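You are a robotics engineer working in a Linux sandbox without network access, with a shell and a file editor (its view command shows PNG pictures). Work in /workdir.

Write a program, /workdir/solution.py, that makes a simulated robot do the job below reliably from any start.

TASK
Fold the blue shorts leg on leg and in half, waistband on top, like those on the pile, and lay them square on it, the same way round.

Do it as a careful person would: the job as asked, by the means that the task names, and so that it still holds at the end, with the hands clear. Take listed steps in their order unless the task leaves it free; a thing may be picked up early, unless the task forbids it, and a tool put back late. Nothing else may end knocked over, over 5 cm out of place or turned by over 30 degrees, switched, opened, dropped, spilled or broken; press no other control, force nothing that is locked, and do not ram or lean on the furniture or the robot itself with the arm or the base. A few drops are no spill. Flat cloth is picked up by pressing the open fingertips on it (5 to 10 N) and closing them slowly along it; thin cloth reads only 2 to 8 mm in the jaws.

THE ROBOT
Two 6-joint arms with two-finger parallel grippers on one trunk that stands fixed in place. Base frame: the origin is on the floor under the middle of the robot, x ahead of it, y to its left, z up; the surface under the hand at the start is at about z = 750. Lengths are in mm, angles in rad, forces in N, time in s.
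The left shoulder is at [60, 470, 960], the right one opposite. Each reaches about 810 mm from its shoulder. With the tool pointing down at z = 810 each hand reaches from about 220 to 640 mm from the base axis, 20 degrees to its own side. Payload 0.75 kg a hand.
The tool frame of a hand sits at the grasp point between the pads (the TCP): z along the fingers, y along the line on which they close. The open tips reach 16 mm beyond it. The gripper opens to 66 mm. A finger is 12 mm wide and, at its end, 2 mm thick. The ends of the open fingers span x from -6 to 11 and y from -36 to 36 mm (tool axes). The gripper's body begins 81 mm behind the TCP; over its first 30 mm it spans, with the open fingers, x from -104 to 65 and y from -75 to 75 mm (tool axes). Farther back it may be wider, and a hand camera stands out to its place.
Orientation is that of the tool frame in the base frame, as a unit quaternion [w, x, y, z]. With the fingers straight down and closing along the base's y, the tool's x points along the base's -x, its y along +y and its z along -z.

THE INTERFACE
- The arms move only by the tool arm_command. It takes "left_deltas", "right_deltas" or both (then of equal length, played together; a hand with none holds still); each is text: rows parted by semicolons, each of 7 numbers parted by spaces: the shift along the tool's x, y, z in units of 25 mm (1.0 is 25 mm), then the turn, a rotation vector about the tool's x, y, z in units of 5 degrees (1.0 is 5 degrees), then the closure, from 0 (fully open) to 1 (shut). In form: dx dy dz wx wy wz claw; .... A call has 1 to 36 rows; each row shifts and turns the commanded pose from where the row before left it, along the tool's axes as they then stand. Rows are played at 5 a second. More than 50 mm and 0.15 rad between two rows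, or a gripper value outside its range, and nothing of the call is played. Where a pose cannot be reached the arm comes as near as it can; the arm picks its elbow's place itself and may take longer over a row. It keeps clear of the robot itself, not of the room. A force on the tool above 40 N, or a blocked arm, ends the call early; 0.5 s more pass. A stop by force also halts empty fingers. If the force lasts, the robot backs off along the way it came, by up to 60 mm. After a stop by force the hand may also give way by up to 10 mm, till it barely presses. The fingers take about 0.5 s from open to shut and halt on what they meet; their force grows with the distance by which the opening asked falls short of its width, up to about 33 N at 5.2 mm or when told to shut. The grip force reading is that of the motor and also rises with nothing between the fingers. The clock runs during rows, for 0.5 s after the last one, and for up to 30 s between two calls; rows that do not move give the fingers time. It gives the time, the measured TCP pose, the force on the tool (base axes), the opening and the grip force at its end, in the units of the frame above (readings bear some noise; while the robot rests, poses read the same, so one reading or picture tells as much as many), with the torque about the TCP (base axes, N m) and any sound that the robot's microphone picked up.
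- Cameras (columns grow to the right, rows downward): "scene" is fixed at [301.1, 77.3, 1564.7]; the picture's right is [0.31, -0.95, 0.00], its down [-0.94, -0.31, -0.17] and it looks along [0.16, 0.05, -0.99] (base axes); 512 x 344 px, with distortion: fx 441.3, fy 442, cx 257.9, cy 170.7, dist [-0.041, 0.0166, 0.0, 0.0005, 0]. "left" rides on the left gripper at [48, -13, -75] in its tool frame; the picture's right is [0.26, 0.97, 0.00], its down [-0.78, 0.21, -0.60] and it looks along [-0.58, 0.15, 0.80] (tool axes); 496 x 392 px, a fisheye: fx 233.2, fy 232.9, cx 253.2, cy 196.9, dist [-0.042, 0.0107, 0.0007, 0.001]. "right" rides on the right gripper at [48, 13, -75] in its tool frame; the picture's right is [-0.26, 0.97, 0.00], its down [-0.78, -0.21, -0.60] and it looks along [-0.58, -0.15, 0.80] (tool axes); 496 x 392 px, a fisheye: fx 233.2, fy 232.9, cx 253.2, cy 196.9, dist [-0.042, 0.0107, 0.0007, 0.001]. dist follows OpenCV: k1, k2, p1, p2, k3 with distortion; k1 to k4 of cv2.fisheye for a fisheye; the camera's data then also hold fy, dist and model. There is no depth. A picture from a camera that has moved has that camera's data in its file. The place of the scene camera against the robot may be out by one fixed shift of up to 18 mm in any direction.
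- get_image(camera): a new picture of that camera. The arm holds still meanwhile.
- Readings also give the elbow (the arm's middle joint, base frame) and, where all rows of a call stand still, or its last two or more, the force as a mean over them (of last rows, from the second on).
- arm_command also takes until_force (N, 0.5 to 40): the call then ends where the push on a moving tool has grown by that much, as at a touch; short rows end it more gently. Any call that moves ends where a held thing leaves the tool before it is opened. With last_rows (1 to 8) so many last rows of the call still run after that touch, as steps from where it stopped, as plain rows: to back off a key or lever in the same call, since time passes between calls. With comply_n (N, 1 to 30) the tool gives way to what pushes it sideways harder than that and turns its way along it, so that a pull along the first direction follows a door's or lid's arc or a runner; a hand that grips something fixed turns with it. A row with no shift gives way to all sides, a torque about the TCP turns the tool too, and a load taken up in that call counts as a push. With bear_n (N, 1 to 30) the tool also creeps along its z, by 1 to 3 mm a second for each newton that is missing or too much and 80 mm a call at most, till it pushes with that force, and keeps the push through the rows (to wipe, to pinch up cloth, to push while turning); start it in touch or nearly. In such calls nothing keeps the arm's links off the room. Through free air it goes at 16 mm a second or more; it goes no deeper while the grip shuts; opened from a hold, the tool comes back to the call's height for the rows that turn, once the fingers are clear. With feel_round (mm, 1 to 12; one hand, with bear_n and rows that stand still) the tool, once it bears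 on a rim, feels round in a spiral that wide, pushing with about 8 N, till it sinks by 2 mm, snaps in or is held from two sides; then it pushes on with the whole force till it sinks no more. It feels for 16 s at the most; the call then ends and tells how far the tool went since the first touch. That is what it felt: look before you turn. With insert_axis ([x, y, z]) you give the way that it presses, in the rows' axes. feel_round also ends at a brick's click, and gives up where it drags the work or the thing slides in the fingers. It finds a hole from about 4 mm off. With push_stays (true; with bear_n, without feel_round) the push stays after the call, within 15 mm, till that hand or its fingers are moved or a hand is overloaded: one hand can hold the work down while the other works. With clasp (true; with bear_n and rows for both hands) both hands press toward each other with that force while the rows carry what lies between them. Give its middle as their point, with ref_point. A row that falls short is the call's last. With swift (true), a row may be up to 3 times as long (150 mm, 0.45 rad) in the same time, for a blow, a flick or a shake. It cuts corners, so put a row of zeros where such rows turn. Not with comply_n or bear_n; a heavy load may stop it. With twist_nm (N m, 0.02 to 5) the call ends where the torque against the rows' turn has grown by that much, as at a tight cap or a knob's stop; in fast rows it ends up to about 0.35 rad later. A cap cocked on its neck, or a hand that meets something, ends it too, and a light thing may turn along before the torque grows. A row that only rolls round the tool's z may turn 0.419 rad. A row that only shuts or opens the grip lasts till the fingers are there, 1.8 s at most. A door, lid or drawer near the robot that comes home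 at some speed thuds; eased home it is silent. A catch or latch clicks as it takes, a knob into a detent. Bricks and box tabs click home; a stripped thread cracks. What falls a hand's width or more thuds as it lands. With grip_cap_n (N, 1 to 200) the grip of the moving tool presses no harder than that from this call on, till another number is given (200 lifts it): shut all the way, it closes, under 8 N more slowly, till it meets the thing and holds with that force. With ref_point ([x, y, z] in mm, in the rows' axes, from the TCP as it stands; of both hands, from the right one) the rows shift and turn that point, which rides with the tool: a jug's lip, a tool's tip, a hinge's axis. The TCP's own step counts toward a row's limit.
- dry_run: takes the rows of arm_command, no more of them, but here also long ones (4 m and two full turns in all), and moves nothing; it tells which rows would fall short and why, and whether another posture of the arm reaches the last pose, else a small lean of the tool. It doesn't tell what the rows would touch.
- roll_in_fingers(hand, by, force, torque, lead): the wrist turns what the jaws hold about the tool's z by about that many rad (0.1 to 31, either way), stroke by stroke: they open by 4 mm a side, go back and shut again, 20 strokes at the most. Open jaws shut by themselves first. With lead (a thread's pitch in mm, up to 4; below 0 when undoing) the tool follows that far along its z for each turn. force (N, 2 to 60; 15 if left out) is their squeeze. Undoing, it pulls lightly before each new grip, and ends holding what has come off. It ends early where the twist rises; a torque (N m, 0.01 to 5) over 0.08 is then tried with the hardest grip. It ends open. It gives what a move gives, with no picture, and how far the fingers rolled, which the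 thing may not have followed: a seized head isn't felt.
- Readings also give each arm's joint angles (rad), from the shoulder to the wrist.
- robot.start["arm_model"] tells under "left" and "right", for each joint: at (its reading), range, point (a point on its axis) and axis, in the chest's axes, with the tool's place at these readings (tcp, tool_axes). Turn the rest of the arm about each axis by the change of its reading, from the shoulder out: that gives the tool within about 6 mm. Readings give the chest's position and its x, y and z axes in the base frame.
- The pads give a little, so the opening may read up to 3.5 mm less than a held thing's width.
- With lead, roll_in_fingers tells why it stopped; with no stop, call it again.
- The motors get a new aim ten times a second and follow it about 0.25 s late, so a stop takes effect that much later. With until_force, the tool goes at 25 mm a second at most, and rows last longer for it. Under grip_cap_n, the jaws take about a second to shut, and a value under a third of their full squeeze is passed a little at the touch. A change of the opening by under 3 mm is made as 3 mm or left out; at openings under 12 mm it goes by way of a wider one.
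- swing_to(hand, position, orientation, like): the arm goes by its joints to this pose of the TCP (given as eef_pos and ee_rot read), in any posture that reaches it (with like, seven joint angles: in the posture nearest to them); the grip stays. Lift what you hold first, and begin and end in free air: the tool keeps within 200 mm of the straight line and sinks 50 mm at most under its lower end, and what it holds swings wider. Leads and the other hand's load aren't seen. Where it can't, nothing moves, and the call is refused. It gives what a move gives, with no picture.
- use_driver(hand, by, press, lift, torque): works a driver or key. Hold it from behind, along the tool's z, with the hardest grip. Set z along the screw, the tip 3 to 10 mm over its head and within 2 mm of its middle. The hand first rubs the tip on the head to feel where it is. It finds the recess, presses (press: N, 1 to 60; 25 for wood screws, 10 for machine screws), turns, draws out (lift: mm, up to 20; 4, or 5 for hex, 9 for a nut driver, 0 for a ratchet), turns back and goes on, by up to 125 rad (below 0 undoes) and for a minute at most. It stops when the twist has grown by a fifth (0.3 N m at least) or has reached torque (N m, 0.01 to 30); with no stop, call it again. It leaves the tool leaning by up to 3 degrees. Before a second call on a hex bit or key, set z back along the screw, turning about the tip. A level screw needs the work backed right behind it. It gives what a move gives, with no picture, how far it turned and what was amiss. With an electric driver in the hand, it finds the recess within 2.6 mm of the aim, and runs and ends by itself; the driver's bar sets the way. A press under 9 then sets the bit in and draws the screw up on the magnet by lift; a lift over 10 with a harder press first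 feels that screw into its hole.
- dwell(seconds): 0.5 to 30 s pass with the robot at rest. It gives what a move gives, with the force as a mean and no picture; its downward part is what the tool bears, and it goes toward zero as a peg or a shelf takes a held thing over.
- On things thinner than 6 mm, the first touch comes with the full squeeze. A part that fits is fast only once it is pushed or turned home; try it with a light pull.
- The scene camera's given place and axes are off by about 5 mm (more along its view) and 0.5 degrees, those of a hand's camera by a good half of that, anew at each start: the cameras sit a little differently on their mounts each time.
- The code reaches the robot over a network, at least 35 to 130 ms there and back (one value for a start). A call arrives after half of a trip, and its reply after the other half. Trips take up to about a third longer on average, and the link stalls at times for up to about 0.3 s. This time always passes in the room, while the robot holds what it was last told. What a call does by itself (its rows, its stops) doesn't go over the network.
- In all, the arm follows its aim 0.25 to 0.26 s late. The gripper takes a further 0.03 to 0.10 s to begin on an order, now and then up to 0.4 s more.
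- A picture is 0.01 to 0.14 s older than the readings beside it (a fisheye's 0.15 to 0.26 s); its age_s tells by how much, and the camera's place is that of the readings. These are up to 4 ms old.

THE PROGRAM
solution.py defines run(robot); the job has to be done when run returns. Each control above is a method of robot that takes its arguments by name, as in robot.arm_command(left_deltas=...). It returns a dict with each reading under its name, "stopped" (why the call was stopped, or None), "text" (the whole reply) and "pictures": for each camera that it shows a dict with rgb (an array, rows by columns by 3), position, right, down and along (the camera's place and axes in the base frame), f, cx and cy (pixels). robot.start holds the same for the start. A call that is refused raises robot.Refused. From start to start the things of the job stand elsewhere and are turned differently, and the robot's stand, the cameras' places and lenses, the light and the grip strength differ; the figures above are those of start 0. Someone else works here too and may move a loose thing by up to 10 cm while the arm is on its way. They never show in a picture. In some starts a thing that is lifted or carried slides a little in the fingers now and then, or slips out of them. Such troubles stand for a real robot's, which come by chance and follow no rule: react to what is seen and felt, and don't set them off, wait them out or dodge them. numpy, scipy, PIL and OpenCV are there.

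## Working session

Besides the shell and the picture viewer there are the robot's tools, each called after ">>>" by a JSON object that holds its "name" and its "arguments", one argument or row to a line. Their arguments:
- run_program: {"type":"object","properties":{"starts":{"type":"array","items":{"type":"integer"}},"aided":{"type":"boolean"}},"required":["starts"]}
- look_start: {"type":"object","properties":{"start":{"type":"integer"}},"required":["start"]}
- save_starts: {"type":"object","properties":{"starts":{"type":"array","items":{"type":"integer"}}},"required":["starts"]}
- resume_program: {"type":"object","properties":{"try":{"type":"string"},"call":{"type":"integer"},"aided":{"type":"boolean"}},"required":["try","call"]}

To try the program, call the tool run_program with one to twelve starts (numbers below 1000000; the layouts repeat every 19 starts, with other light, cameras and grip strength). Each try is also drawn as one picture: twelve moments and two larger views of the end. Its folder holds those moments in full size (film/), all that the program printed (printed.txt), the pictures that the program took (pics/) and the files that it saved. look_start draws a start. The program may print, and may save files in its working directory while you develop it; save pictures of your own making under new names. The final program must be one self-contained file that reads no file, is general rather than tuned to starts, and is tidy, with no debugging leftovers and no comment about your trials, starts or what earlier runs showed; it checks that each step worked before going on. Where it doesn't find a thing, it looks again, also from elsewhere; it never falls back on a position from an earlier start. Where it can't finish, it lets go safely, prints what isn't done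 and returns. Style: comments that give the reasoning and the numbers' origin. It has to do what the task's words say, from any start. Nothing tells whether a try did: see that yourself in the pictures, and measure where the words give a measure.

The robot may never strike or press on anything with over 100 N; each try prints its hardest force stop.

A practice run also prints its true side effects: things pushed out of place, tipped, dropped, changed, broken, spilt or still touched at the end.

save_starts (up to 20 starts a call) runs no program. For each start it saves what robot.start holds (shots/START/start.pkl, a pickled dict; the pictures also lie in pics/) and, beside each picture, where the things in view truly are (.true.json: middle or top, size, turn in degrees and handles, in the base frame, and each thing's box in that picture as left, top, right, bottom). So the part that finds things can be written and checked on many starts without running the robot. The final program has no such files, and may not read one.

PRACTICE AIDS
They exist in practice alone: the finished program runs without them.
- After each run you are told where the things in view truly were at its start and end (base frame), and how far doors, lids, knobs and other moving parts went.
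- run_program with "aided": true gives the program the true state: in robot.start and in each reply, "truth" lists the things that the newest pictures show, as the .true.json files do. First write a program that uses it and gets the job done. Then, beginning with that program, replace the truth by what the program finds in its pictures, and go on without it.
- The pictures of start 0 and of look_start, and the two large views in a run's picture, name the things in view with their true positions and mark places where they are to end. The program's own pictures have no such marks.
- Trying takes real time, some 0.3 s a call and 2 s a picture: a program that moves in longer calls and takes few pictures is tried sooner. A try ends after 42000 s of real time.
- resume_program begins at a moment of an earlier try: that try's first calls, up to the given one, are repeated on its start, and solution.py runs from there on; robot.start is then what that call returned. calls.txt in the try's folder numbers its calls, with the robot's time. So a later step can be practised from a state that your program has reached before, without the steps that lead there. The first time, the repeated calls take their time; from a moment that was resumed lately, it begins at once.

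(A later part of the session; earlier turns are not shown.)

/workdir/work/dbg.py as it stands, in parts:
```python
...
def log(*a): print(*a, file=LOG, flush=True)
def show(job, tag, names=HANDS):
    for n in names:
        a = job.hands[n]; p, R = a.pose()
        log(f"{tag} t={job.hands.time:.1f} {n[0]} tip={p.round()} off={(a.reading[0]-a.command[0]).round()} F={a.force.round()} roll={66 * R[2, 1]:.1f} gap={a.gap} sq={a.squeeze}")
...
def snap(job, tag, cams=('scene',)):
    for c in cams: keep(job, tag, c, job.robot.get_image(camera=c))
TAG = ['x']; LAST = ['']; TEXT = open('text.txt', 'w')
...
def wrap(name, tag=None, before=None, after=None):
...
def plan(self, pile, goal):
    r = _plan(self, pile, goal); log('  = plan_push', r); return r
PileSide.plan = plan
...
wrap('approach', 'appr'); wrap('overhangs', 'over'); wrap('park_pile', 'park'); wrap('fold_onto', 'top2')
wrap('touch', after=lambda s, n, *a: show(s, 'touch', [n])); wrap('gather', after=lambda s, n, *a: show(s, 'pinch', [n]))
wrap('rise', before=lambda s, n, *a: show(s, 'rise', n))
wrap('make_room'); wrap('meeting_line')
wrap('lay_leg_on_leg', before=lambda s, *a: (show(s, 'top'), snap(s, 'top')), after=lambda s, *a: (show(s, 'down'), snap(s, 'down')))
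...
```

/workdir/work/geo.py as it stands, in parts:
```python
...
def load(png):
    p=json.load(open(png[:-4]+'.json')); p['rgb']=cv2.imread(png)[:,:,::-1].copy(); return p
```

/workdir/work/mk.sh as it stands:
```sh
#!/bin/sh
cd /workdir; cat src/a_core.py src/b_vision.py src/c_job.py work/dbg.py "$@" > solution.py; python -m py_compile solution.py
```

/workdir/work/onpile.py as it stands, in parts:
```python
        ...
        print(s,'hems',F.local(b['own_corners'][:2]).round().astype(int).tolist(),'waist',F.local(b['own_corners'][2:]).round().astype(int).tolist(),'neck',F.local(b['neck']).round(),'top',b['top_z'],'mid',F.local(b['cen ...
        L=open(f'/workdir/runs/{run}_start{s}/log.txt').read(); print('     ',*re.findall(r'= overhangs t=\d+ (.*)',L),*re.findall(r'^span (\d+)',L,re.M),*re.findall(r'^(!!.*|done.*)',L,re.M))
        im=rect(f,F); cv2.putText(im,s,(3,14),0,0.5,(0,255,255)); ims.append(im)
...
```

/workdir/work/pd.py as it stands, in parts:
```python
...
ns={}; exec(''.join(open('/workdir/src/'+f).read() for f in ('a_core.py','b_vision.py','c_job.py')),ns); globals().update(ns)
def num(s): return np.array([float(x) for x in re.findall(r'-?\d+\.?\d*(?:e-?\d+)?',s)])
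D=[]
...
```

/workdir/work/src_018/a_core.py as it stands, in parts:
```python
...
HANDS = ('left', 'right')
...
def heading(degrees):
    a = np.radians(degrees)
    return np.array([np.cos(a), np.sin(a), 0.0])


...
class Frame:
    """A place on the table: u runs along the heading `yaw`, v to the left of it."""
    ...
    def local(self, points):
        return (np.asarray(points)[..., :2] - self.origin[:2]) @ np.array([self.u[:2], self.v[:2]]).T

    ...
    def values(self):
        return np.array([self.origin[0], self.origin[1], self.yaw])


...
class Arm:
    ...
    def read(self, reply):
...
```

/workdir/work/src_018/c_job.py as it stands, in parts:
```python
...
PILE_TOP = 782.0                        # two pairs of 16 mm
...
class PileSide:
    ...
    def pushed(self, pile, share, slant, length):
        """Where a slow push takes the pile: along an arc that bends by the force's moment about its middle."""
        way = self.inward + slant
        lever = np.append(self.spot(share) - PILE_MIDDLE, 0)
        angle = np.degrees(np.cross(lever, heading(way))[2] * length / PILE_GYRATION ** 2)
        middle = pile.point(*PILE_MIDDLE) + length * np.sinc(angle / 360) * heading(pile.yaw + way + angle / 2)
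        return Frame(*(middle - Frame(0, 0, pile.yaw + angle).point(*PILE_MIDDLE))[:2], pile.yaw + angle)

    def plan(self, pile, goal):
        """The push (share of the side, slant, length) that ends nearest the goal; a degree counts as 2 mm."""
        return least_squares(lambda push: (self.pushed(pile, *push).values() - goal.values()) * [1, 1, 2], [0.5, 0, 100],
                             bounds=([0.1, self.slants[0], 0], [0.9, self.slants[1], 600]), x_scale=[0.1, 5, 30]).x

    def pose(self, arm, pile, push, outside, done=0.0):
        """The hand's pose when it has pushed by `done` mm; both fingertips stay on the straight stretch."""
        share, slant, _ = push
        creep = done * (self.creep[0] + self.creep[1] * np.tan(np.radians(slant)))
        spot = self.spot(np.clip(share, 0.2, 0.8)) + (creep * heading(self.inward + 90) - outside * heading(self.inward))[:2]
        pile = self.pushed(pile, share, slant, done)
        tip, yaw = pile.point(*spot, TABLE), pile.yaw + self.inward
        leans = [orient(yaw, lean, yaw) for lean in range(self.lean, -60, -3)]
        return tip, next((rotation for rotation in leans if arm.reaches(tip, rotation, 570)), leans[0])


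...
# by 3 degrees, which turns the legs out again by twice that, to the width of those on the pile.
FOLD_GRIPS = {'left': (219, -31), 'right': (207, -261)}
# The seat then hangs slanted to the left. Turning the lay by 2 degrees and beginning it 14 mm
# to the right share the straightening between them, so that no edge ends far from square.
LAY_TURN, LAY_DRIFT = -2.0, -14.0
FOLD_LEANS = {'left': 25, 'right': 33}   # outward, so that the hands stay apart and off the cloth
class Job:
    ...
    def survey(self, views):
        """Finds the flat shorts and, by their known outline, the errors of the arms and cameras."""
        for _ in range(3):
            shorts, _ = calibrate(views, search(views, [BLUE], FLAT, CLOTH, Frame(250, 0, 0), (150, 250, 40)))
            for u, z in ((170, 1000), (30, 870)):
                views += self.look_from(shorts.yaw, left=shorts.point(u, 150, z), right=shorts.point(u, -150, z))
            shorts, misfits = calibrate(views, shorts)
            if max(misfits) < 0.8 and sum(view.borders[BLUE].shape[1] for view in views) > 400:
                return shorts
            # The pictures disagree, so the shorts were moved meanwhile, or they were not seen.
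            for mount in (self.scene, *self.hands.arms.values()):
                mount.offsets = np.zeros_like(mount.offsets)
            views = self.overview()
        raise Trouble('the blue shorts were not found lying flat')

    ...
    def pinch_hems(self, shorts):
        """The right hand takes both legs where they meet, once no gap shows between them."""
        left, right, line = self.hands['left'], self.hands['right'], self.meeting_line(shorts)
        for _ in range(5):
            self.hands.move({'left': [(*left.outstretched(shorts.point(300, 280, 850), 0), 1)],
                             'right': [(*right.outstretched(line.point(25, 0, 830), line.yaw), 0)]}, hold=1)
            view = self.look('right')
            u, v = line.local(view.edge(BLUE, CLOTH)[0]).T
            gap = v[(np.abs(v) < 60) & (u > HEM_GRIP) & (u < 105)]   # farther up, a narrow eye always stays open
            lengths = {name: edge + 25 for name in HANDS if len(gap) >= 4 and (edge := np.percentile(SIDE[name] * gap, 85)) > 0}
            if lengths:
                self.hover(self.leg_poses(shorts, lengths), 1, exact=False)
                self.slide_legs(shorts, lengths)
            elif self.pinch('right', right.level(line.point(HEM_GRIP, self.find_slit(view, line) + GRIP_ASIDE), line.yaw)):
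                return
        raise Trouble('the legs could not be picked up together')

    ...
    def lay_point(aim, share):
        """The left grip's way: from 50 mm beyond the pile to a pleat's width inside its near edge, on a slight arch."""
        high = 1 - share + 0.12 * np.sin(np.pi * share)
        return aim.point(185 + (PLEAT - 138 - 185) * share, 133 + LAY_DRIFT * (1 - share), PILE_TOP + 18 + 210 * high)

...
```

View /workdir/work/v.png

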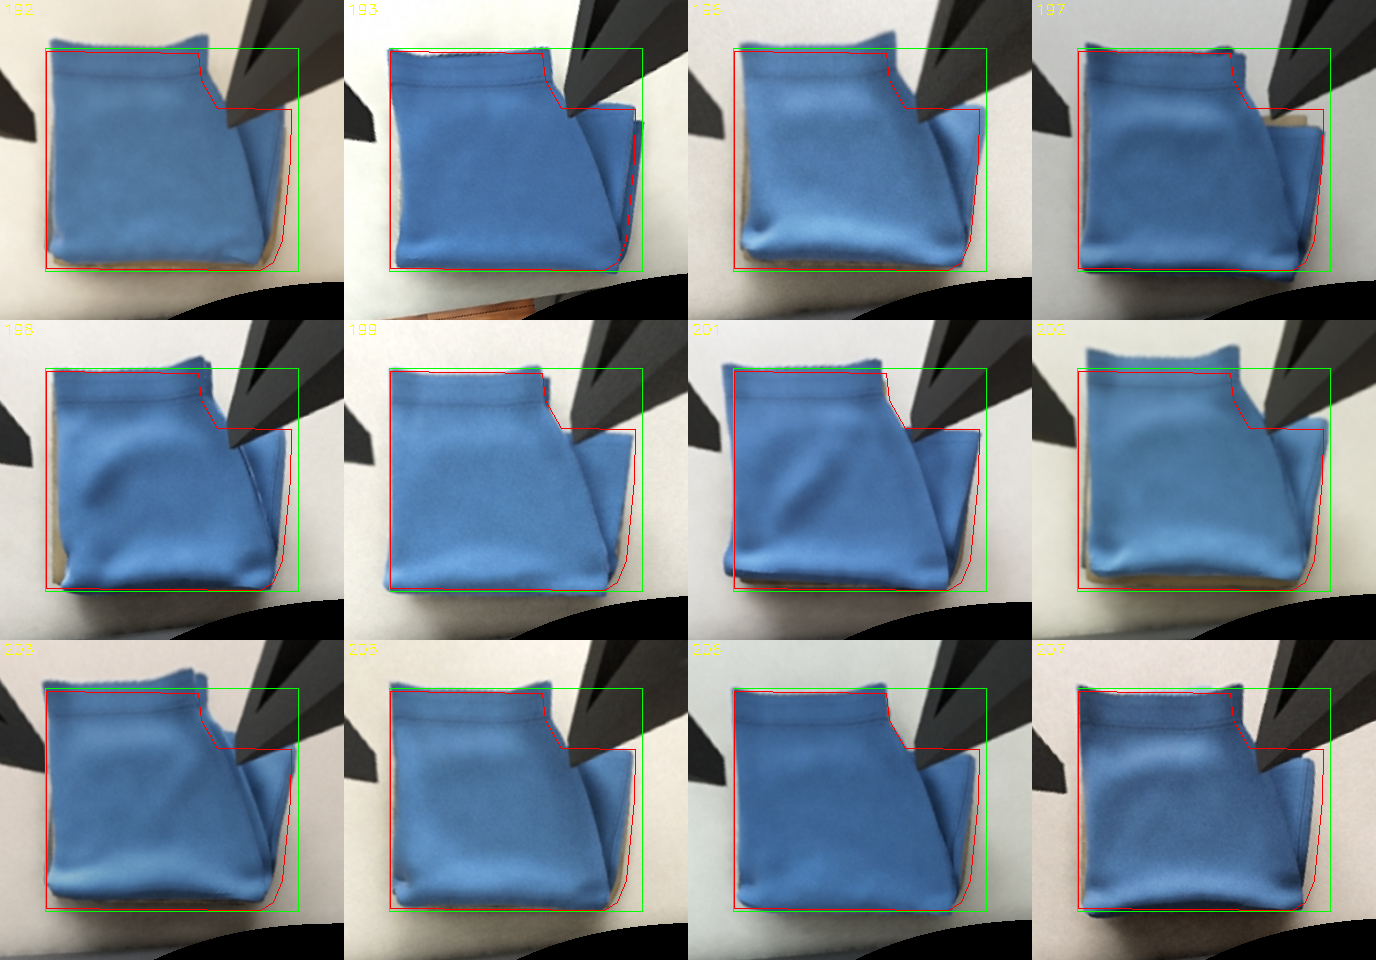

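```bash
cd /workdir/work && sed -n '/= park_pile/,/= overhangs/p' ../runs/018_start207/log.txt | cut -c1-200; cat kt.py | head -40; cat chk.py mo.py
```

```text
= park_pile t=118 [373.3 187.7  -6. ]
  = fit [207.6  -2.5   7.2] n=251
= find_piece t=121 [207.6  -2.5   7.2]
  # appr blue  [[240, -291, 762], [271, -290, 751], [724, -116, 753], [709, -142, 771]] neck [682.0, 49.0, 774.0] top 776.0
= approach t=128 True
touch t=131.1 l tip=[429.  -7. 759.] off=[ 9. -2.  7.] F=[-5.  5.  8.] roll=-0.0 gap=65.6 sq=0.0
touch t=134.5 r tip=[ 448. -235.  762.] off=[3. 0. 7.] F=[-6. -2. 10.] roll=-0.3 gap=66.0 sq=0.3
= gather t=138 True
pinch t=138.4 l tip=[434. -10. 760.] off=[14. -4.  7.] F=[ 3. -4.  7.] roll=0.6 gap=6.5 sq=20.3
= gather t=142 True
pinch t=142.2 r tip=[ 452. -234.  762.] off=[7. 1. 7.] F=[-4. -2.  9.] roll=-1.1 gap=6.8 sq=16.3
  # top2 blue  [[504, 40, 847], [534, 30, 871], [562, 137, 774], [605, 107, 821]] neck [641.0, 285.0, 819.0] top 1068.0
  = fit [376.2 186.2  -6.4] n=90
span 224.78847246824412 [373.3 187.7  -6. ]
top2 t=146.7 l tip=[ 546.  290. 1052.] off=[-4.  2.  2.] F=[11. -2.  0.] roll=46.6 gap=5.4 sq=18.2
top2 t=146.7 r tip=[ 512.   65. 1048.] off=[-6. -1. -2.] F=[ -8. -14.  -5.] roll=-46.8 gap=6.5 sq=15.6
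down2 t=154.7 l tip=[279. 332. 799.] off=[10. -8. 11.] F=[-1.  1.  5.] roll=8.2 gap=6.5 sq=20.3
down2 t=154.7 r tip=[249. 111. 803.] off=[20.  0. 16.] F=[ 1. -2.  8.] roll=-7.9 gap=7.1 sq=18.5
  # over blue  [[432, 59, 785], [412, 57, 795], [524, 158, 765], [500, 136, 819]] neck [527.0, 322.0, 812.0] top 819.0
= overhangs t=155 [  9.    nan  -2.5 -34.5]
"""kt.py RUN tags res x0,x1,y0,y1,z cols starts... : rectified top views of the k-pictures"""
import sys,glob,pickle,cv2,numpy as np
ns={}; exec(open('/workdir/src/a_core.py').read()+open('/workdir/src/b_vision.py').read(),ns)
ns['View'].colours=lambda self,points: np.stack([ns['sample'](self.rgb[...,i],self.pixels(points)) for i in range(3)],-1)
def view(f):
    p=pickle.load(open(f[:-4]+'.pkl','rb')); p['rgb']=cv2.imread(f)[...,::-1]; return ns['View'](p,ns['SceneMount']())
def find(run,s,t):
    t,_,i=t.partition(':'); l=sorted(glob.glob(f'/workdir/runs/{run}_start{s}/k*_{t}.png')); return l[min(int(i or 0),len(l)-1)] if l else None
def top(v,x0,x1,y0,y1,z,res):
    X,Y=np.meshgrid(np.arange(x1,x0,-res),np.arange(y1,y0,-res),indexing='ij')
    im=np.ascontiguousarray(np.clip(v.colours(np.stack([X,Y,X*0+z],-1))*(1.0),0,255).astype('u1')[...,::-1])
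    for x in range(-1000,1000,100):
        if x0<x<x1: r=int((x1-x)/res); cv2.line(im,(0,r),(8,r),(0,255,255)); cv2.putText(im,str(x),(10,r+4),0,0.35,(0,0,255))
    for y in range(-1000,1000,100):
        if y0<y<y1: c=int((y1-y)/res); cv2.line(im,(c,0),(c,8),(0,255,255)); cv2.putText(im,str(y),(c-10,20),0,0.35,(0,0,255))
    return im
def sheet(ims,cols):
    while len(ims)%cols: ims.append(ims[0]*0)
    cv2.imwrite('/workdir/work/v.png',np.vstack([np.hstack(ims[i:i+cols]) for i in range(0,len(ims),cols)]))
if __name__=='__main__':
    run,tags,res=sys.argv[1],sys.argv[2].split(','),float(sys.argv[3]); box=list(map(float,sys.argv[4].split(','))); ims=[]
    for s in sys.argv[6:]:
        for t in tags:
            f=find(run,s,t)
            if not f: continue
            im=top(view(f),*box,res); cv2.putText(im,f'{s} {t}',(30,im.shape[0]-6),0,0.45,(0,255,255)); ims.append(im)
    sheet(ims,int(sys.argv[5]))
from mo import *
exec(open('/workdir/src/c_job.py').read(),ns); Job=ns['Job']
R=[]
for s,i,g,F,P,old in sets():
    vs=[view(f) for f in g]; p,seen=locate(vs,[BLUE],HALVED,762,old.place(Frame(20,-20,5)),(80,80,20))
    n=sum(v.borders[BLUE].shape[1] for v in vs); e=p.seen_from(F); g_=F.local(p.point(213,-145))-[213,-145]
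    R.append([i,*g_,e.yaw]); print(s,i,g_.round(1),round(e.yaw,1),len(seen),round(len(seen)/n,2))
R=np.array(R); print(R[R[:,0]==2].mean(0),R[R[:,0]==2].std(0))
fs=sorted(glob.glob('/workdir/runs/017_start188/k*_piece_*.png'))
for i in range(0,9,3):
    vs=[view(f) for f in fs[i:i+3]]; p,seen=locate(vs,[BLUE],HALVED,762,Frame(210,160 if i==0 else -30,10),(80,80,20)); print('bad',len(seen)/sum(v.borders[BLUE].shape[1] for v in vs))
for d in sorted(glob.glob('/workdir/runs/01[57]_start*')):
    L=open(d+'/log.txt').read(); m=re.findall(r'= meeting_line t=\d+ \[(.*?)\]',L) or re.findall(r'= survey t=\d+ \[(.*?)\]',L)
    print(d[-3:],Job.find_slit(view(sorted(glob.glob(d+'/k*_gap_right.png'))[0]),Frame(*map(float,m[-1].split()))),end='; ')
from kt import *
import re
globals().update(ns)
REF=np.array([[0,-288],[12,-290],[483,-190],[483,-190],[470,0.]])
def sets(runs=('015','017')):
    for run in runs:
        for d in sorted(glob.glob(f'/workdir/runs/{run}_start*')):
            if d.endswith(('188','169')): continue
            fs=sorted(glob.glob(d+'/k*_piece_*.png')); L=open(d+'/log.txt').read(); m=re.findall(r'= find_piece t=\d+ \[(.*?)\]',L)
            for i in range(0,len(fs)-2,3):
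                g=fs[i:i+3]; b=[t for t in pickle.load(open(g[-1][:-4]+'.pkl','rb'))['truth'] if 'own_corners' in t][0]
                P=np.array(b['own_corners']+[b['neck']])[:,:2]
                x=least_squares(lambda x:(Frame(*x).local(P)-REF).ravel(),[200,0,10]).x
                yield d[-3:],i//3,g,Frame(*x),P,Frame(*map(float,m[i//3].split()))
if __name__=='__main__':
    im=np.full((1150,1700,3),255,'u1'); R=[]
    px=lambda u,v,k:(int((60-v)*2)+k*850,int((525-u)*2))
    for s,i,g,F,P,old in sets():
        if i==1: continue
        k=int(i>0)
        for f,c in zip(g,[(255,0,0),(0,160,0),(0,140,255)]):
            for u,v in F.local(view(f).edge(BLUE,762)[0]): cv2.circle(im,px(u,v,k),1,c,-1)
        R.append(F.local(P)); print(s,i,old.seen_from(F).values().round(1))
    print(np.mean(R,0).round(),np.std(R,0).round())
    for k in (0,1):
        cv2.polylines(im,[np.int32([px(u,v,k) for u,v in HALVED.corners])],True,(0,0,255))
        for u in range(0,501,50): cv2.putText(im,str(u),(k*850+2,px(u,0,k)[1]+4),0,0.4,(0,0,0))
        for v in range(0,-351,-50): cv2.putText(im,str(v),(px(0,v,k)[0]-12,1140),0,0.4,(0,0,0))
    cv2.imwrite('v.png',im)
```

```bash
cd /workdir/work && cat > wd.py <<'E'
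"""wd.py RUN: width predicted by reflecting the true corners about the line of the grips, against the width got"""
import re,glob,sys,numpy as np
ns={}; exec(''.join(open('/workdir/src/'+f).read() for f in ('a_core.py','b_vision.py','c_job.py')),ns); globals().update(ns)
def num(s): return np.array([float(x) for x in re.findall(r'-?\d+\.?\d*(?:e-?\d+)?',s)])
R=[]
for run in sys.argv[1:]:
  for d in sorted(glob.glob(f'/workdir/runs/{run}_start*')):
    L=open(d+'/log.txt').read()
    if '= park_pile' not in L or '= overhangs' not in L: continue
    a,b=L.split('= park_pile'); b1=b.split('  # top2')[0]
    blue=re.findall(r'# \w+ blue(.*)',a+b1); P=num(blue[-1])[:15].reshape(5,3)[:,:2]
    F=Frame(*num(re.findall(r'= find_piece t=\d+(.*)',b1)[-1]))
    tl=num(re.findall(r'touch .* l tip=(\[.*?\])',b1)[-1])[:2]; tr=num(re.findall(r'touch .* r tip=(\[.*?\])',b1)[-1])[:2]
    pl=num(re.findall(r'pinch .* l tip=(\[.*?\])',b1)[-1])[:2]; pr=num(re.findall(r'pinch .* r tip=(\[.*?\])',b1)[-1])[:2]
    Q=F.local(P); gl,gr=F.local(tl),F.local(tr); hl,hr=F.local(pl),F.local(pr)
    def sk(l,r): return np.degrees(np.arctan2(l[0]-r[0],l[1]-r[1]))
    def refl(p,l,r):
        e=(l-r)/np.linalg.norm(l-r); q=p-l; return l+2*(q@e)*e-q
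    H=[refl(q,gl,gr) for q in Q[:2]]
    ov=[num(x.replace('nan','999')) for x in re.findall(r'= overhangs t=\d+ (.*)',b)]
    ws=[317+o[2]+o[3] for o in ov if max(o[2:])<900]
    fin=num(re.findall(r'# (?:over|pile) blue(.*)',b.split('\npush right')[0])[-1])[:15].reshape(5,3)[:,:2]
    pile=Frame(*num(re.findall(r'= fold_onto t=\d+(.*)',b)[0])); Z=pile.local(fin)
    w=Z[4,1]-Z[:2,1].min()
    print(d[-3:],'hems',Q[:2].round().tolist(),'neck',Q[4].round(),'grips',gl.round(),gr.round(),'skew %.1f %.1f'%(sk(gl,gr),sk(hl,hr)),'pred %.0f'%(Q[4,1]-min(h[1] for h in H)),'got %.0f'%w,'scene',np.round(ws))
    R.append([Q[4,1]-min(h[1] for h in H),w,ws[-1] if ws else np.nan,sk(gl,gr),Q[4,1]-Q[:2,1].min()])
R=np.array(R); print(np.nanmean(R,0).round(1),np.nanstd(R,0).round(1)); print(np.corrcoef(R[~np.isnan(R[:,2])].T).round(2))
E
python wd.py 018; python wd.py 017
```

```text
192 hems [[-5.0, -280.0], [7.0, -288.0]] neck [472.  -2.] grips [222. -35.] [ 210. -259.] skew 3.0 3.2 pred 308 got 285 scene [278.]
193 hems [[-0.0, -290.0], [-1.0, -277.0]] neck [470.   3.] grips [220. -32.] [ 210. -261.] skew 2.5 2.4 pred 311 got 314 scene [306. 306. 302.]
196 hems [[-4.0, -280.0], [7.0, -286.0]] neck [473.   3.] grips [223. -33.] [ 211. -260.] skew 2.9 2.8 pred 310 got 305 scene [294. 292. 290.]
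197 hems [[-6.0, -281.0], [9.0, -287.0]] neck [475.  -5.] grips [222. -36.] [ 212. -260.] skew 2.6 3.2 pred 300 got 282 scene [284.]
198 hems [[3.0, -285.0], [9.0, -292.0]] neck [473.   1.] grips [221. -35.] [ 211. -260.] skew 2.5 2.7 pred 310 got 282 scene [282. 280. 278.]
199 hems [[-4.0, -288.0], [-4.0, -290.0]] neck [471.  -6.] grips [219. -32.] [ 210. -260.] skew 2.4 2.2 pred 302 got 297 scene [294.]
201 hems [[-5.0, -292.0], [-3.0, -283.0]] neck [465.   1.] grips [223. -35.] [ 210. -261.] skew 3.2 2.8 pred 317 got 319 scene []
202 hems [[1.0, -283.0], [9.0, -287.0]] neck [471.   4.] grips [221. -38.] [ 210. -259.] skew 3.0 2.9 pred 312 got 297 scene [294. 290. 290.]
203 hems [[-5.0, -282.0], [-2.0, -289.0]] neck [463.   0.] grips [221. -34.] [ 210. -260.] skew 2.8 2.1 pred 310 got 307 scene [298. 300. 300.]
205 hems [[-6.0, -276.0], [7.0, -284.0]] neck [475.  -3.] grips [220. -34.] [ 211. -260.] skew 2.1 2.0 pred 296 got 294 scene [292. 292.]
206 hems [[-2.0, -286.0], [5.0, -289.0]] neck [470.   0.] grips [222. -36.] [ 210. -259.] skew 3.2 3.4 pred 312 got 295 scene [290. 290.]
207 hems [[-4.0, -290.0], [27.0, -293.0]] neck [477.  -8.] grips [219. -32.] [ 209. -261.] skew 2.4 2.6 pred 300 got 275 scene [280. 280. 282.]
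[307.3 296.  289.1   2.7 288.1] [ 5.9 13.   7.6  0.3  4. ]
[[ 1.    0.49  0.2   0.77  0.93]
 [ 0.49  1.    0.89  0.18  0.47]
 [ 0.2   0.89  1.   -0.1   0.22]
 [ 0.77  0.18 -0.1   1.    0.5 ]
 [ 0.93  0.47  0.22  0.5   1.  ]]
171 hems [[8.0, -288.0], [22.0, -294.0]] neck [470.  16.] grips [214. -22.] [ 218. -259.] skew -1.0 0.6 pred 303 got 292 scene [288. 286. 286.]
172 hems [[13.0, -281.0], [20.0, -288.0]] neck [480.  11.] grips [216. -23.] [ 217. -256.] skew -0.2 0.5 pred 297 got 292 scene []
173 hems [[-3.0, -308.0], [13.0, -313.0]] neck [436.  25.] grips [214. -21.] [ 217. -257.] skew -0.8 -0.6 pred 333 got 328 scene [320. 320.]
175 hems [[1.0, -287.0], [21.0, -291.0]] neck [474.   6.] grips [212. -24.] [ 217. -256.] skew -1.2 -0.6 pred 289 got 300 scene [290. 290. 290.]
176 hems [[-3.0, -285.0], [-6.0, -291.0]] neck [463.   5.] grips [215. -24.] [ 217. -258.] skew -0.6 0.4 pred 292 got 299 scene [296. 296.]
179 hems [[-6.0, -307.0], [6.0, -307.0]] neck [436.  25.] grips [217. -25.] [ 217. -256.] skew -0.1 1.1 pred 332 got 343 scene [332. 332. 330.]
185 hems [[-1.0, -281.0], [12.0, -286.0]] neck [470.   8.] grips [214. -33.] [ 217. -257.] skew -0.7 -1.1 pred 289 got 300 scene []
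188 hems [[-25.0, -261.0], [84.0, -211.0]] neck [404.  68.] grips [214. -21.] [ 217. -257.] skew -0.5 -0.6 pred 324 got 306 scene []
[307.3 307.6 304.4  -0.6 311.8] [17.8 17.2 17.4  0.3 17.1]
[[1.   0.89 0.9  0.59 0.99]
 [0.89 1.   0.99 0.74 0.85]
 [0.9  0.99 1.   0.78 0.86]
 [0.59 0.74 0.78 1.   0.5 ]
 [0.99 0.85 0.86 0.5  1.  ]]
```

```bash
cd /workdir/work && python - <<'E'
import pickle,glob
fs=sorted(glob.glob('/workdir/runs/018_start207/k*.pkl'))
for f in (fs[0],fs[-2],fs[-1]):
    print(f)
    for t in pickle.load(open(f,'rb'))['truth']: print('  ',t)
E
ls /workdir/runs/018_start207 | head -70 | tr '\n' ' '
```

```text
/workdir/runs/018_start207/k01_survey_left.pkl
   {'name': 'blue shorts', 'centre': [448.0, 135.0, 753.0], 'corners': [[679.0, 346.0, 757.0], [194.0, 439.0, 756.0], [227.0, -194.0, 756.0], [699.0, -47.0, 760.0]], 'top_z': 767.0, 'own_corners': [[227.0, -194.0, 756.0], [194.0, 439.0, 756.0], [679.0, 346.0, 757.0], [699.0, -47.0, 760.0]], 'lies_open': 1.0, 'neck': [689.0, 147.0, 753.0]}
   {'name': 'folded beige shorts', 'centre': [383.0, 646.0, 774.0], 'size': [317.0, 278.0, 16.0], 'yaw': -90.0, 'tilt': 0, 'foot_top_z': [766.0, 782.0]}
/workdir/runs/018_start207/k33_pile_left.pkl
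   {'name': 'blue shorts', 'centre': [456.0, 637.0, 791.0], 'corners': [[390.0, 797.0, 804.0], [283.0, 563.0, 795.0], [464.0, 470.0, 787.0], [650.0, 691.0, 793.0]], 'top_z': 815.0, 'own_corners': [[464.0, 470.0, 787.0], [448.0, 474.0, 796.0], [586.0, 529.0, 766.0], [554.0, 515.0, 815.0]], 'lies_open': 0.31, 'neck': [642.0, 685.0, 811.0]}
   {'name': 'folded beige shorts', 'centre': [463.0, 617.0, 774.0], 'size': [317.0, 278.0, 16.0], 'yaw': -115.0, 'tilt': 0, 'foot_top_z': [766.0, 782.0]}
   {'name': 'folded grey shorts', 'centre': [467.0, 624.0, 758.0], 'size': [317.0, 278.0, 16.0], 'yaw': -117.0, 'tilt': 0, 'foot_top_z': [747.0, 768.0]}
   {'name': 'iron heat dial', 'centre': [315.0, 991.0, 939.0], 'handles': [[315.0, 991.0, 940.0]], 'moves': 'turns', 'axis': [0.0, 0.0, -1.0], 'pivot': [315.0, 991.0, 934.0], 'now': 0.0, 'shut_open': [0.0, 270.0]}
   {'name': 'iron', 'centre': [300.0, 991.0, 936.0], 'size': [280.0, 115.0, 151.0], 'yaw': 0.0, 'tilt': 0, 'foot_top_z': [860.0, 1012.0], 'handles': [[310.0, 991.0, 989.0]]}
/workdir/runs/018_start207/k34_fail_scene.pkl
   {'name': 'blue shorts', 'centre': [456.0, 637.0, 791.0], 'corners': [[390.0, 797.0, 804.0], [283.0, 563.0, 795.0], [464.0, 470.0, 787.0], [650.0, 691.0, 793.0]], 'top_z': 815.0, 'own_corners': [[464.0, 470.0, 787.0], [448.0, 474.0, 796.0], [586.0, 529.0, 766.0], [554.0, 515.0, 815.0]], 'lies_open': 0.31, 'neck': [642.0, 685.0, 811.0]}
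   {'name': 'folded beige shorts', 'centre': [463.0, 617.0, 774.0], 'size': [317.0, 278.0, 16.0], 'yaw': -115.0, 'tilt': 0, 'foot_top_z': [766.0, 782.0]}
   {'name': 'folded grey shorts', 'centre': [467.0, 624.0, 758.0], 'size': [317.0, 278.0, 16.0], 'yaw': -117.0, 'tilt': 0, 'foot_top_z': [747.0, 768.0]}
   {'name': 'iron heat dial', 'centre': [315.0, 991.0, 939.0], 'handles': [[315.0, 991.0, 940.0]], 'moves': 'turns', 'axis': [0.0, 0.0, -1.0], 'pivot': [315.0, 991.0, 934.0], 'now': 0.0, 'shut_open': [0.0, 270.0]}
   {'name': 'iron', 'centre': [300.0, 991.0, 936.0], 'size': [280.0, 115.0, 151.0], 'yaw': 0.0, 'tilt': 0, 'foot_top_z': [860.0, 1012.0], 'handles': [[310.0, 991.0, 989.0]]}
calls.txt film film.png k01_survey_left.pkl k01_survey_left.png k02_survey_right.pkl k02_survey_right.png k03_survey_left.pkl k03_survey_left.png k04_survey_right.pkl k04_survey_right.png k05_appr_scene.pkl k05_appr_scene.png k06_appr_scene.pkl k06_appr_scene.png k07_gap_right.pkl k07_gap_right.png k08_seat_left.pkl k08_seat_left.png k09_top_scene.pkl k09_top_scene.png k10_down_scene.pkl k10_down_scene.png k11_piece_left.pkl k11_piece_left.png k12_piece_right.pkl k12_piece_right.png k13_piece_scene.pkl k13_piece_scene.png k14_piece_left.pkl k14_piece_left.png k15_piece_right.pkl k15_piece_right.png k16_piece_scene.pkl k16_piece_scene.png k17_pile_left.pkl k17_pile_left.png k18_park_left.pkl k18_park_left.png k19_pile_left.pkl k19_pile_left.png k20_park_left.pkl k20_park_left.png k21_pile_left.pkl k21_pile_left.png k22_piece_left.pkl k22_piece_left.png k23_piece_right.pkl k23_piece_right.png k24_piece_scene.pkl k24_piece_scene.png k25_appr_scene.pkl k25_appr_scene.png k26_appr_scene.pkl k26_appr_scene.png k27_top2_scene.pkl k27_top2_scene.png k28_over_scene.pkl k28_over_scene.png k29_top2_scene.pkl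 k29_top2_scene.png k30_over_scene.pkl k30_over_scene.png k31_pile_left.pkl k31_pile_left.png k32_over_scene.pkl k32_over_scene.png k33_pile_left.pkl k33_pile_left.png k34_fail_scene.pkl 
```

```bash
cd /workdir/runs && for d in 018_start*; do echo $d $(grep '^down2' $d/log.txt | sed -E 's/down2 t=[0-9.]+ //; s/tip=\[ *[-0-9.]+ +[-0-9.]+ +([0-9]+)\.\]/z=\1/; s/ roll.*//; s/F=\[.* ([-0-9]+)\.\]/Fz=\1/' | tr -s ' '); done; grep -n -B12 -A6 '^154.7' 018_start207/text.txt | cut -c1-230
```

```text
018_start192 l z=798 off=[11. -8. 9.] Fz=1 r z=807 off=[25. 0. 20.] Fz=11
018_start193 l z=798 off=[10. -8. 9.] Fz=5 r z=806 off=[21. 2. 19.] Fz=10 l z=799 off=[12. 1. 8.] Fz=4 r z=809 off=[27. 11. 40.] Fz=11
018_start196 l z=798 off=[12. -9. 8.] Fz=3 r z=800 off=[17. 2. 8.] Fz=3 l z=799 off=[14. -3. 8.] Fz=4 r z=803 off=[20. 5. 28.] Fz=8
018_start197 l z=796 off=[ 8. -8. 9.] Fz=-1 r z=799 off=[14. -0. 8.] Fz=5
018_start198 l z=798 off=[ 8. -8. 7.] Fz=-1 r z=800 off=[14. -0. 12.] Fz=6 l z=798 off=[6. 0. 8.] Fz=2 r z=801 off=[17. 7. 29.] Fz=6
018_start199 l z=799 off=[ 9. -10. 9.] Fz=4 r z=804 off=[18. 2. 12.] Fz=7
018_start201 l z=799 off=[14. -8. 14.] Fz=4 r z=804 off=[17. 1. 17.] Fz=7
018_start202 l z=799 off=[ 10. -13. 14.] Fz=6 r z=803 off=[19. 1. 14.] Fz=8 l z=799 off=[16. -1. 11.] Fz=5 r z=804 off=[24. 12. 36.] Fz=9
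018_start203 l z=798 off=[ 13. -10. 13.] Fz=7 r z=804 off=[20. 2. 17.] Fz=8 l z=799 off=[17. -1. 11.] Fz=8 r z=806 off=[22. 10. 33.] Fz=9
018_start205 l z=798 off=[ 8. -9. 6.] Fz=4 r z=803 off=[15. 3. 13.] Fz=6
018_start206 l z=799 off=[ 10. -10. 10.] Fz=7 r z=804 off=[14. 1. 17.] Fz=6
018_start207 l z=799 off=[10. -8. 11.] Fz=5 r z=803 off=[20. 0. 16.] Fz=8 l z=800 off=[12. -1. 11.] Fz=5 r z=804 off=[23. 4. 34.] Fz=8
67-131.1 4 ['bear_n', 'insert_axis'] | l want=[415. -11. 750.] read=[424. -13. 757.] true=[429.  -7. 759.] F=[-5.  5.  8.] gap=65.6
68-133.1 7 ['bear_n', 'insert_axis'] | r want=[ 458. -237.  757.] read=[ 460. -237.  758.] true=[ 448. -235.  762.] F=[-7. -3. 11.] gap=66.0
69-134.5 4 ['bear_n', 'insert_axis'] | r want=[ 458. -237.  751.] read=[ 460. -237.  758.] true=[ 448. -235.  762.] F=[-6. -2. 10.] gap=66.0
70-138.4 8 ['bear_n', 'insert_axis'] | l want=[415. -11. 750.] read=[429. -15. 758.] true=[434. -10. 760.] F=[ 3. -4.  7.] gap=6.5
71-142.2 8 ['bear_n', 'insert_axis'] | r want=[ 458. -237.  751.] read=[ 464. -236.  758.] true=[ 452. -234.  762.] F=[-4. -2.  9.] gap=6.8
72-143.2 2 [] | l want=[429. -15. 818.] read=[431. -10. 793.] true=[436.  -4. 795.] F=[ 0. -0. -5.] gap=5.4 | r want=[ 464. -235.  818.] read=[ 466. -236.  809.] true=[ 454. -235.  812.] F=[ 8.  2. -6.] gap=6.5
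73-146.7 14 [] | l want=[ 549.  281. 1047.] read=[ 545.  283. 1049.] true=[ 546.  290. 1052.] F=[11. -2.  0.] gap=5.4 | r want=[ 515.   75. 1057.] read=[ 509.   73. 1055.] true=[ 512.   65. 1048.] F=[ -8. -14.  -5.] gap=6.5
74-148.6 4 [] | l want=[568. 279. 992.] read=[ 564.  278. 1008.] true=[ 565.  285. 1011.] F=[ 1. -1.  3.] gap=5.4 | r want=[ 536.   73. 1002.] read=[ 534.   73. 1010.] true=[ 537.   64. 1003.] F=[1. 1. 3.] gap=6.5
75-149.8 3 [] | l want=[486. 295. 949.] read=[484. 292. 956.] true=[485. 299. 958.] F=[ 9. -3. -3.] gap=5.4 | r want=[450.  87. 966.] read=[451.  86. 952.] true=[454.  77. 946.] F=[ 9. 15. -2.] gap=6.5
76-151.2 4 [] | l want=[367. 315. 875.] read=[368. 310. 882.] true=[370. 316. 884.] F=[ 8. -1. -2.] gap=5.4 | r want=[332. 105. 903.] read=[337. 103. 895.] true=[340.  92. 890.] F=[ 6. 11. -3.] gap=6.1
77-152.7 4 [] | l want=[299. 328. 815.] read=[305. 321. 826.] true=[307. 326. 827.] F=[2. 1. 3.] gap=5.4 | r want=[265. 118. 837.] read=[275. 116. 845.] true=[277. 106. 839.] F=[2. 0. 3.] gap=6.1
78-153.9 2 [] | l want=[272. 333. 788.] read=[282. 324. 800.] true=[285. 329. 801.] F=[5. 0. 6.] gap=6.1 | r want=[238. 121. 798.] read=[256. 118. 811.] true=[258. 108. 805.] F=[ 1. -6.  6.] gap=6.8
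79:154.7 1 [] | l want=[267. 336. 787.] read=[277. 328. 798.] true=[279. 332. 799.] F=[-1.  1.  5.] gap=6.5 | r want=[229. 121. 793.] read=[249. 121. 809.] true=[249. 111. 803.] F=[ 1. -2.  8.] gap=7.1
80-155.8 2 [] | l want=[277. 327. 858.] read=[274. 322. 859.] true=[276. 327. 860.] F=[ 1.  0. -6.] gap=5.4 | r want=[249. 119. 865.] read=[251. 116. 849.] true=[251. 106. 843.] F=[-0.  2. -6.] gap=6.1
81-158.8 12 [] | l want=[ 542.  266. 1047.] read=[ 541.  269. 1047.] true=[ 542.  277. 1050.] F=[-8.  2. -2.] gap=5.4 | r want=[ 509.   59. 1057.] read=[ 506.   54. 1069.] true=[ 509.   45. 1062.] F=[ -8. -12.  -4.] gap=6.1
82-160.9 4 [] | l want=[562. 264. 992.] read=[ 564.  263. 1000.] true=[ 566.  270. 1003.] F=[ 2. -1.  3.] gap=5.4 | r want=[ 529.   58. 1002.] read=[ 531.   55. 1020.] true=[ 534.   47. 1013.] F=[-0. -1.  3.] gap=6.1
83-162.1 3 [] | l want=[473. 279. 957.] read=[477. 279. 958.] true=[479. 286. 961.] F=[10. -2. -3.] gap=5.4 | r want=[441.  74. 955.] read=[445.  73. 956.] true=[447.  63. 950.] F=[ 8. 13. -1.] gap=6.1
84-163.5 4 [] | l want=[354. 297. 880.] read=[361. 298. 885.] true=[363. 303. 886.] F=[ 8. -2. -2.] gap=5.4 | r want=[324.  91. 889.] read=[326.  89. 902.] true=[328.  79. 895.] F=[ 4.  8. -0.] gap=6.1
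85-165.4 4 [] | l want=[287. 307. 818.] read=[296. 308. 826.] true=[298. 313. 828.] F=[2. 1. 1.] gap=5.4 | r want=[262. 102. 816.] read=[270. 103. 839.] true=[271.  93. 833.] F=[ 0. -2.  2.] gap=5.4
```

```bash
cd /workdir && python - <<'E'
p='src/c_job.py'; s=open(p).read()
def rep(a,b):
    global s
    assert s.count(a)==1,a
    s=s.replace(a,b)
rep("""        return least_squares(lambda push: (self.pushed(pile, *push).values() - goal.values()) * [1, 1, 2], [0.5, 0, 100],
                             bounds=([0.1, self.slants[0], 0], [0.9, self.slants[1], 600]), x_scale=[0.1, 5, 30]).x
""","""        share, slant, length = least_squares(lambda push: (self.pushed(pile, *push).values() - goal.values()) * [1, 1, 2], [0.5, 0, 100],
                                             bounds=([0.1, self.slants[0], 0], [0.9, self.slants[1], 600]), x_scale=[0.1, 5, 30]).x
        # Past some 35 mm of creep the force would pass outside the fingertips and swing the pile round, so go in stages.
        return share, slant, length / max(1, np.ceil(abs(self.crept(slant, length)) / 26))

    def crept(self, slant, length):
        return length * (self.creep[0] + self.creep[1] * np.tan(np.radians(slant)))
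""")
rep("""        creep = done * (self.creep[0] + self.creep[1] * np.tan(np.radians(slant)))
        spot = self.spot(np.clip(share, 0.2, 0.8)) + (creep * heading(self.inward + 90) - outside * heading(self.inward))[:2]
""","""        aside = self.crept(slant, done) * heading(self.inward + 90) - outside * heading(self.inward)
        spot = self.spot(np.clip(share, 0.2, 0.8)) + aside[:2]
""")
rep("""        for _ in range(3):
            push = side.plan(pile, goal)""","""        for _ in range(5):
            push = side.plan(pile, goal)""")
rep("{'left': (219, -31), 'right': (207, -261)}","{'left': (222, -31), 'right': (203, -261)}")
rep("LAY_TURN, LAY_DRIFT = -2.0, -14.0","LAY_TURN, LAY_DRIFT = -2.0, -20.0")
rep("133 + LAY_DRIFT * (1 - share), PILE_TOP + 18 + 210 * high)","130 + LAY_DRIFT * (1 - share), PILE_TOP + 23 + 205 * high)")
open(p,'w').write(s)
p='work/dbg.py'; s=open(p).read()
rep("wrap('touch', after=lambda s, n, *a: show(s, 'touch', [n])); wrap('gather', after=lambda s, n, *a: show(s, 'pinch', [n]))",
"""wrap('touch', after=lambda s, n, *a: show(s, 'touch', [n]))
wrap('gather', before=lambda s, n: TAG[-1] == 'fold' and n == 'left' and snap(s, 'open', HANDS), after=lambda s, n, *a: show(s, 'pinch', [n]))
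wrap('pinch_fold', 'fold', after=lambda s, *a: snap(s, 'shut', (*HANDS, 'scene')))""")
rep("log('  = plan_push', r)","log('  = plan_push', np.array(r))")
open(p,'w').write(s)
E
work/mk.sh && cat work/fk.sh && N=4 work/fk.sh 17 2>&1 | tail -8
```

```text
#!/bin/sh
mkdir -p /tmp/f; cd /tmp/f; for s in "$@"; do echo == $s; timeout 300 python /workdir/work/fake.py $s "
import json
def fit(views,c,o,z,f,k=None): return f,np.zeros((999,2))+480
Job.overhangs=lambda s,p: np.zeros(4)
_s=search
_t=json.load(open('/workdir/shots/$s/pics/000_scene.true.json'))['things']+json.load(open('/workdir/shots/$s/pics/000_left.true.json'))['things']; _b=[t for t in _t if 'beige' in t['name']]; _first=[1]
def search(v,c,o,z,a,s):
    if o is PILE and _first and _b: _first.pop(); return Frame(*_b[0]['centre'][:2],_b[0]['yaw']+90)
    return _s(v,c,o,z,a,s) if o is FLAT else a
_c=calibrate; _m=[]
def calibrate(v,s):
    if not _m: _m.append(_c(v,s))
    return _m[0][0],[0]
def snap(*a): pass
def keep(job,tag,c,r): return job.view(c,r['pictures'][c])
_e=View.edge
def edge(s,c,z,o=None): return (np.zeros((0,3)),np.zeros(0)) if TAG[-1]=='gap' else _e(s,c,z,o)
View.edge=edge
" 2>&1 | tail -${N:-8}; grep -E "^(!!|done|Trace|  File|[A-Za-z]*Error)" log.txt; done
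== 17
Done: the shorts lie folded on the pile.
done 179.00000000000003
```

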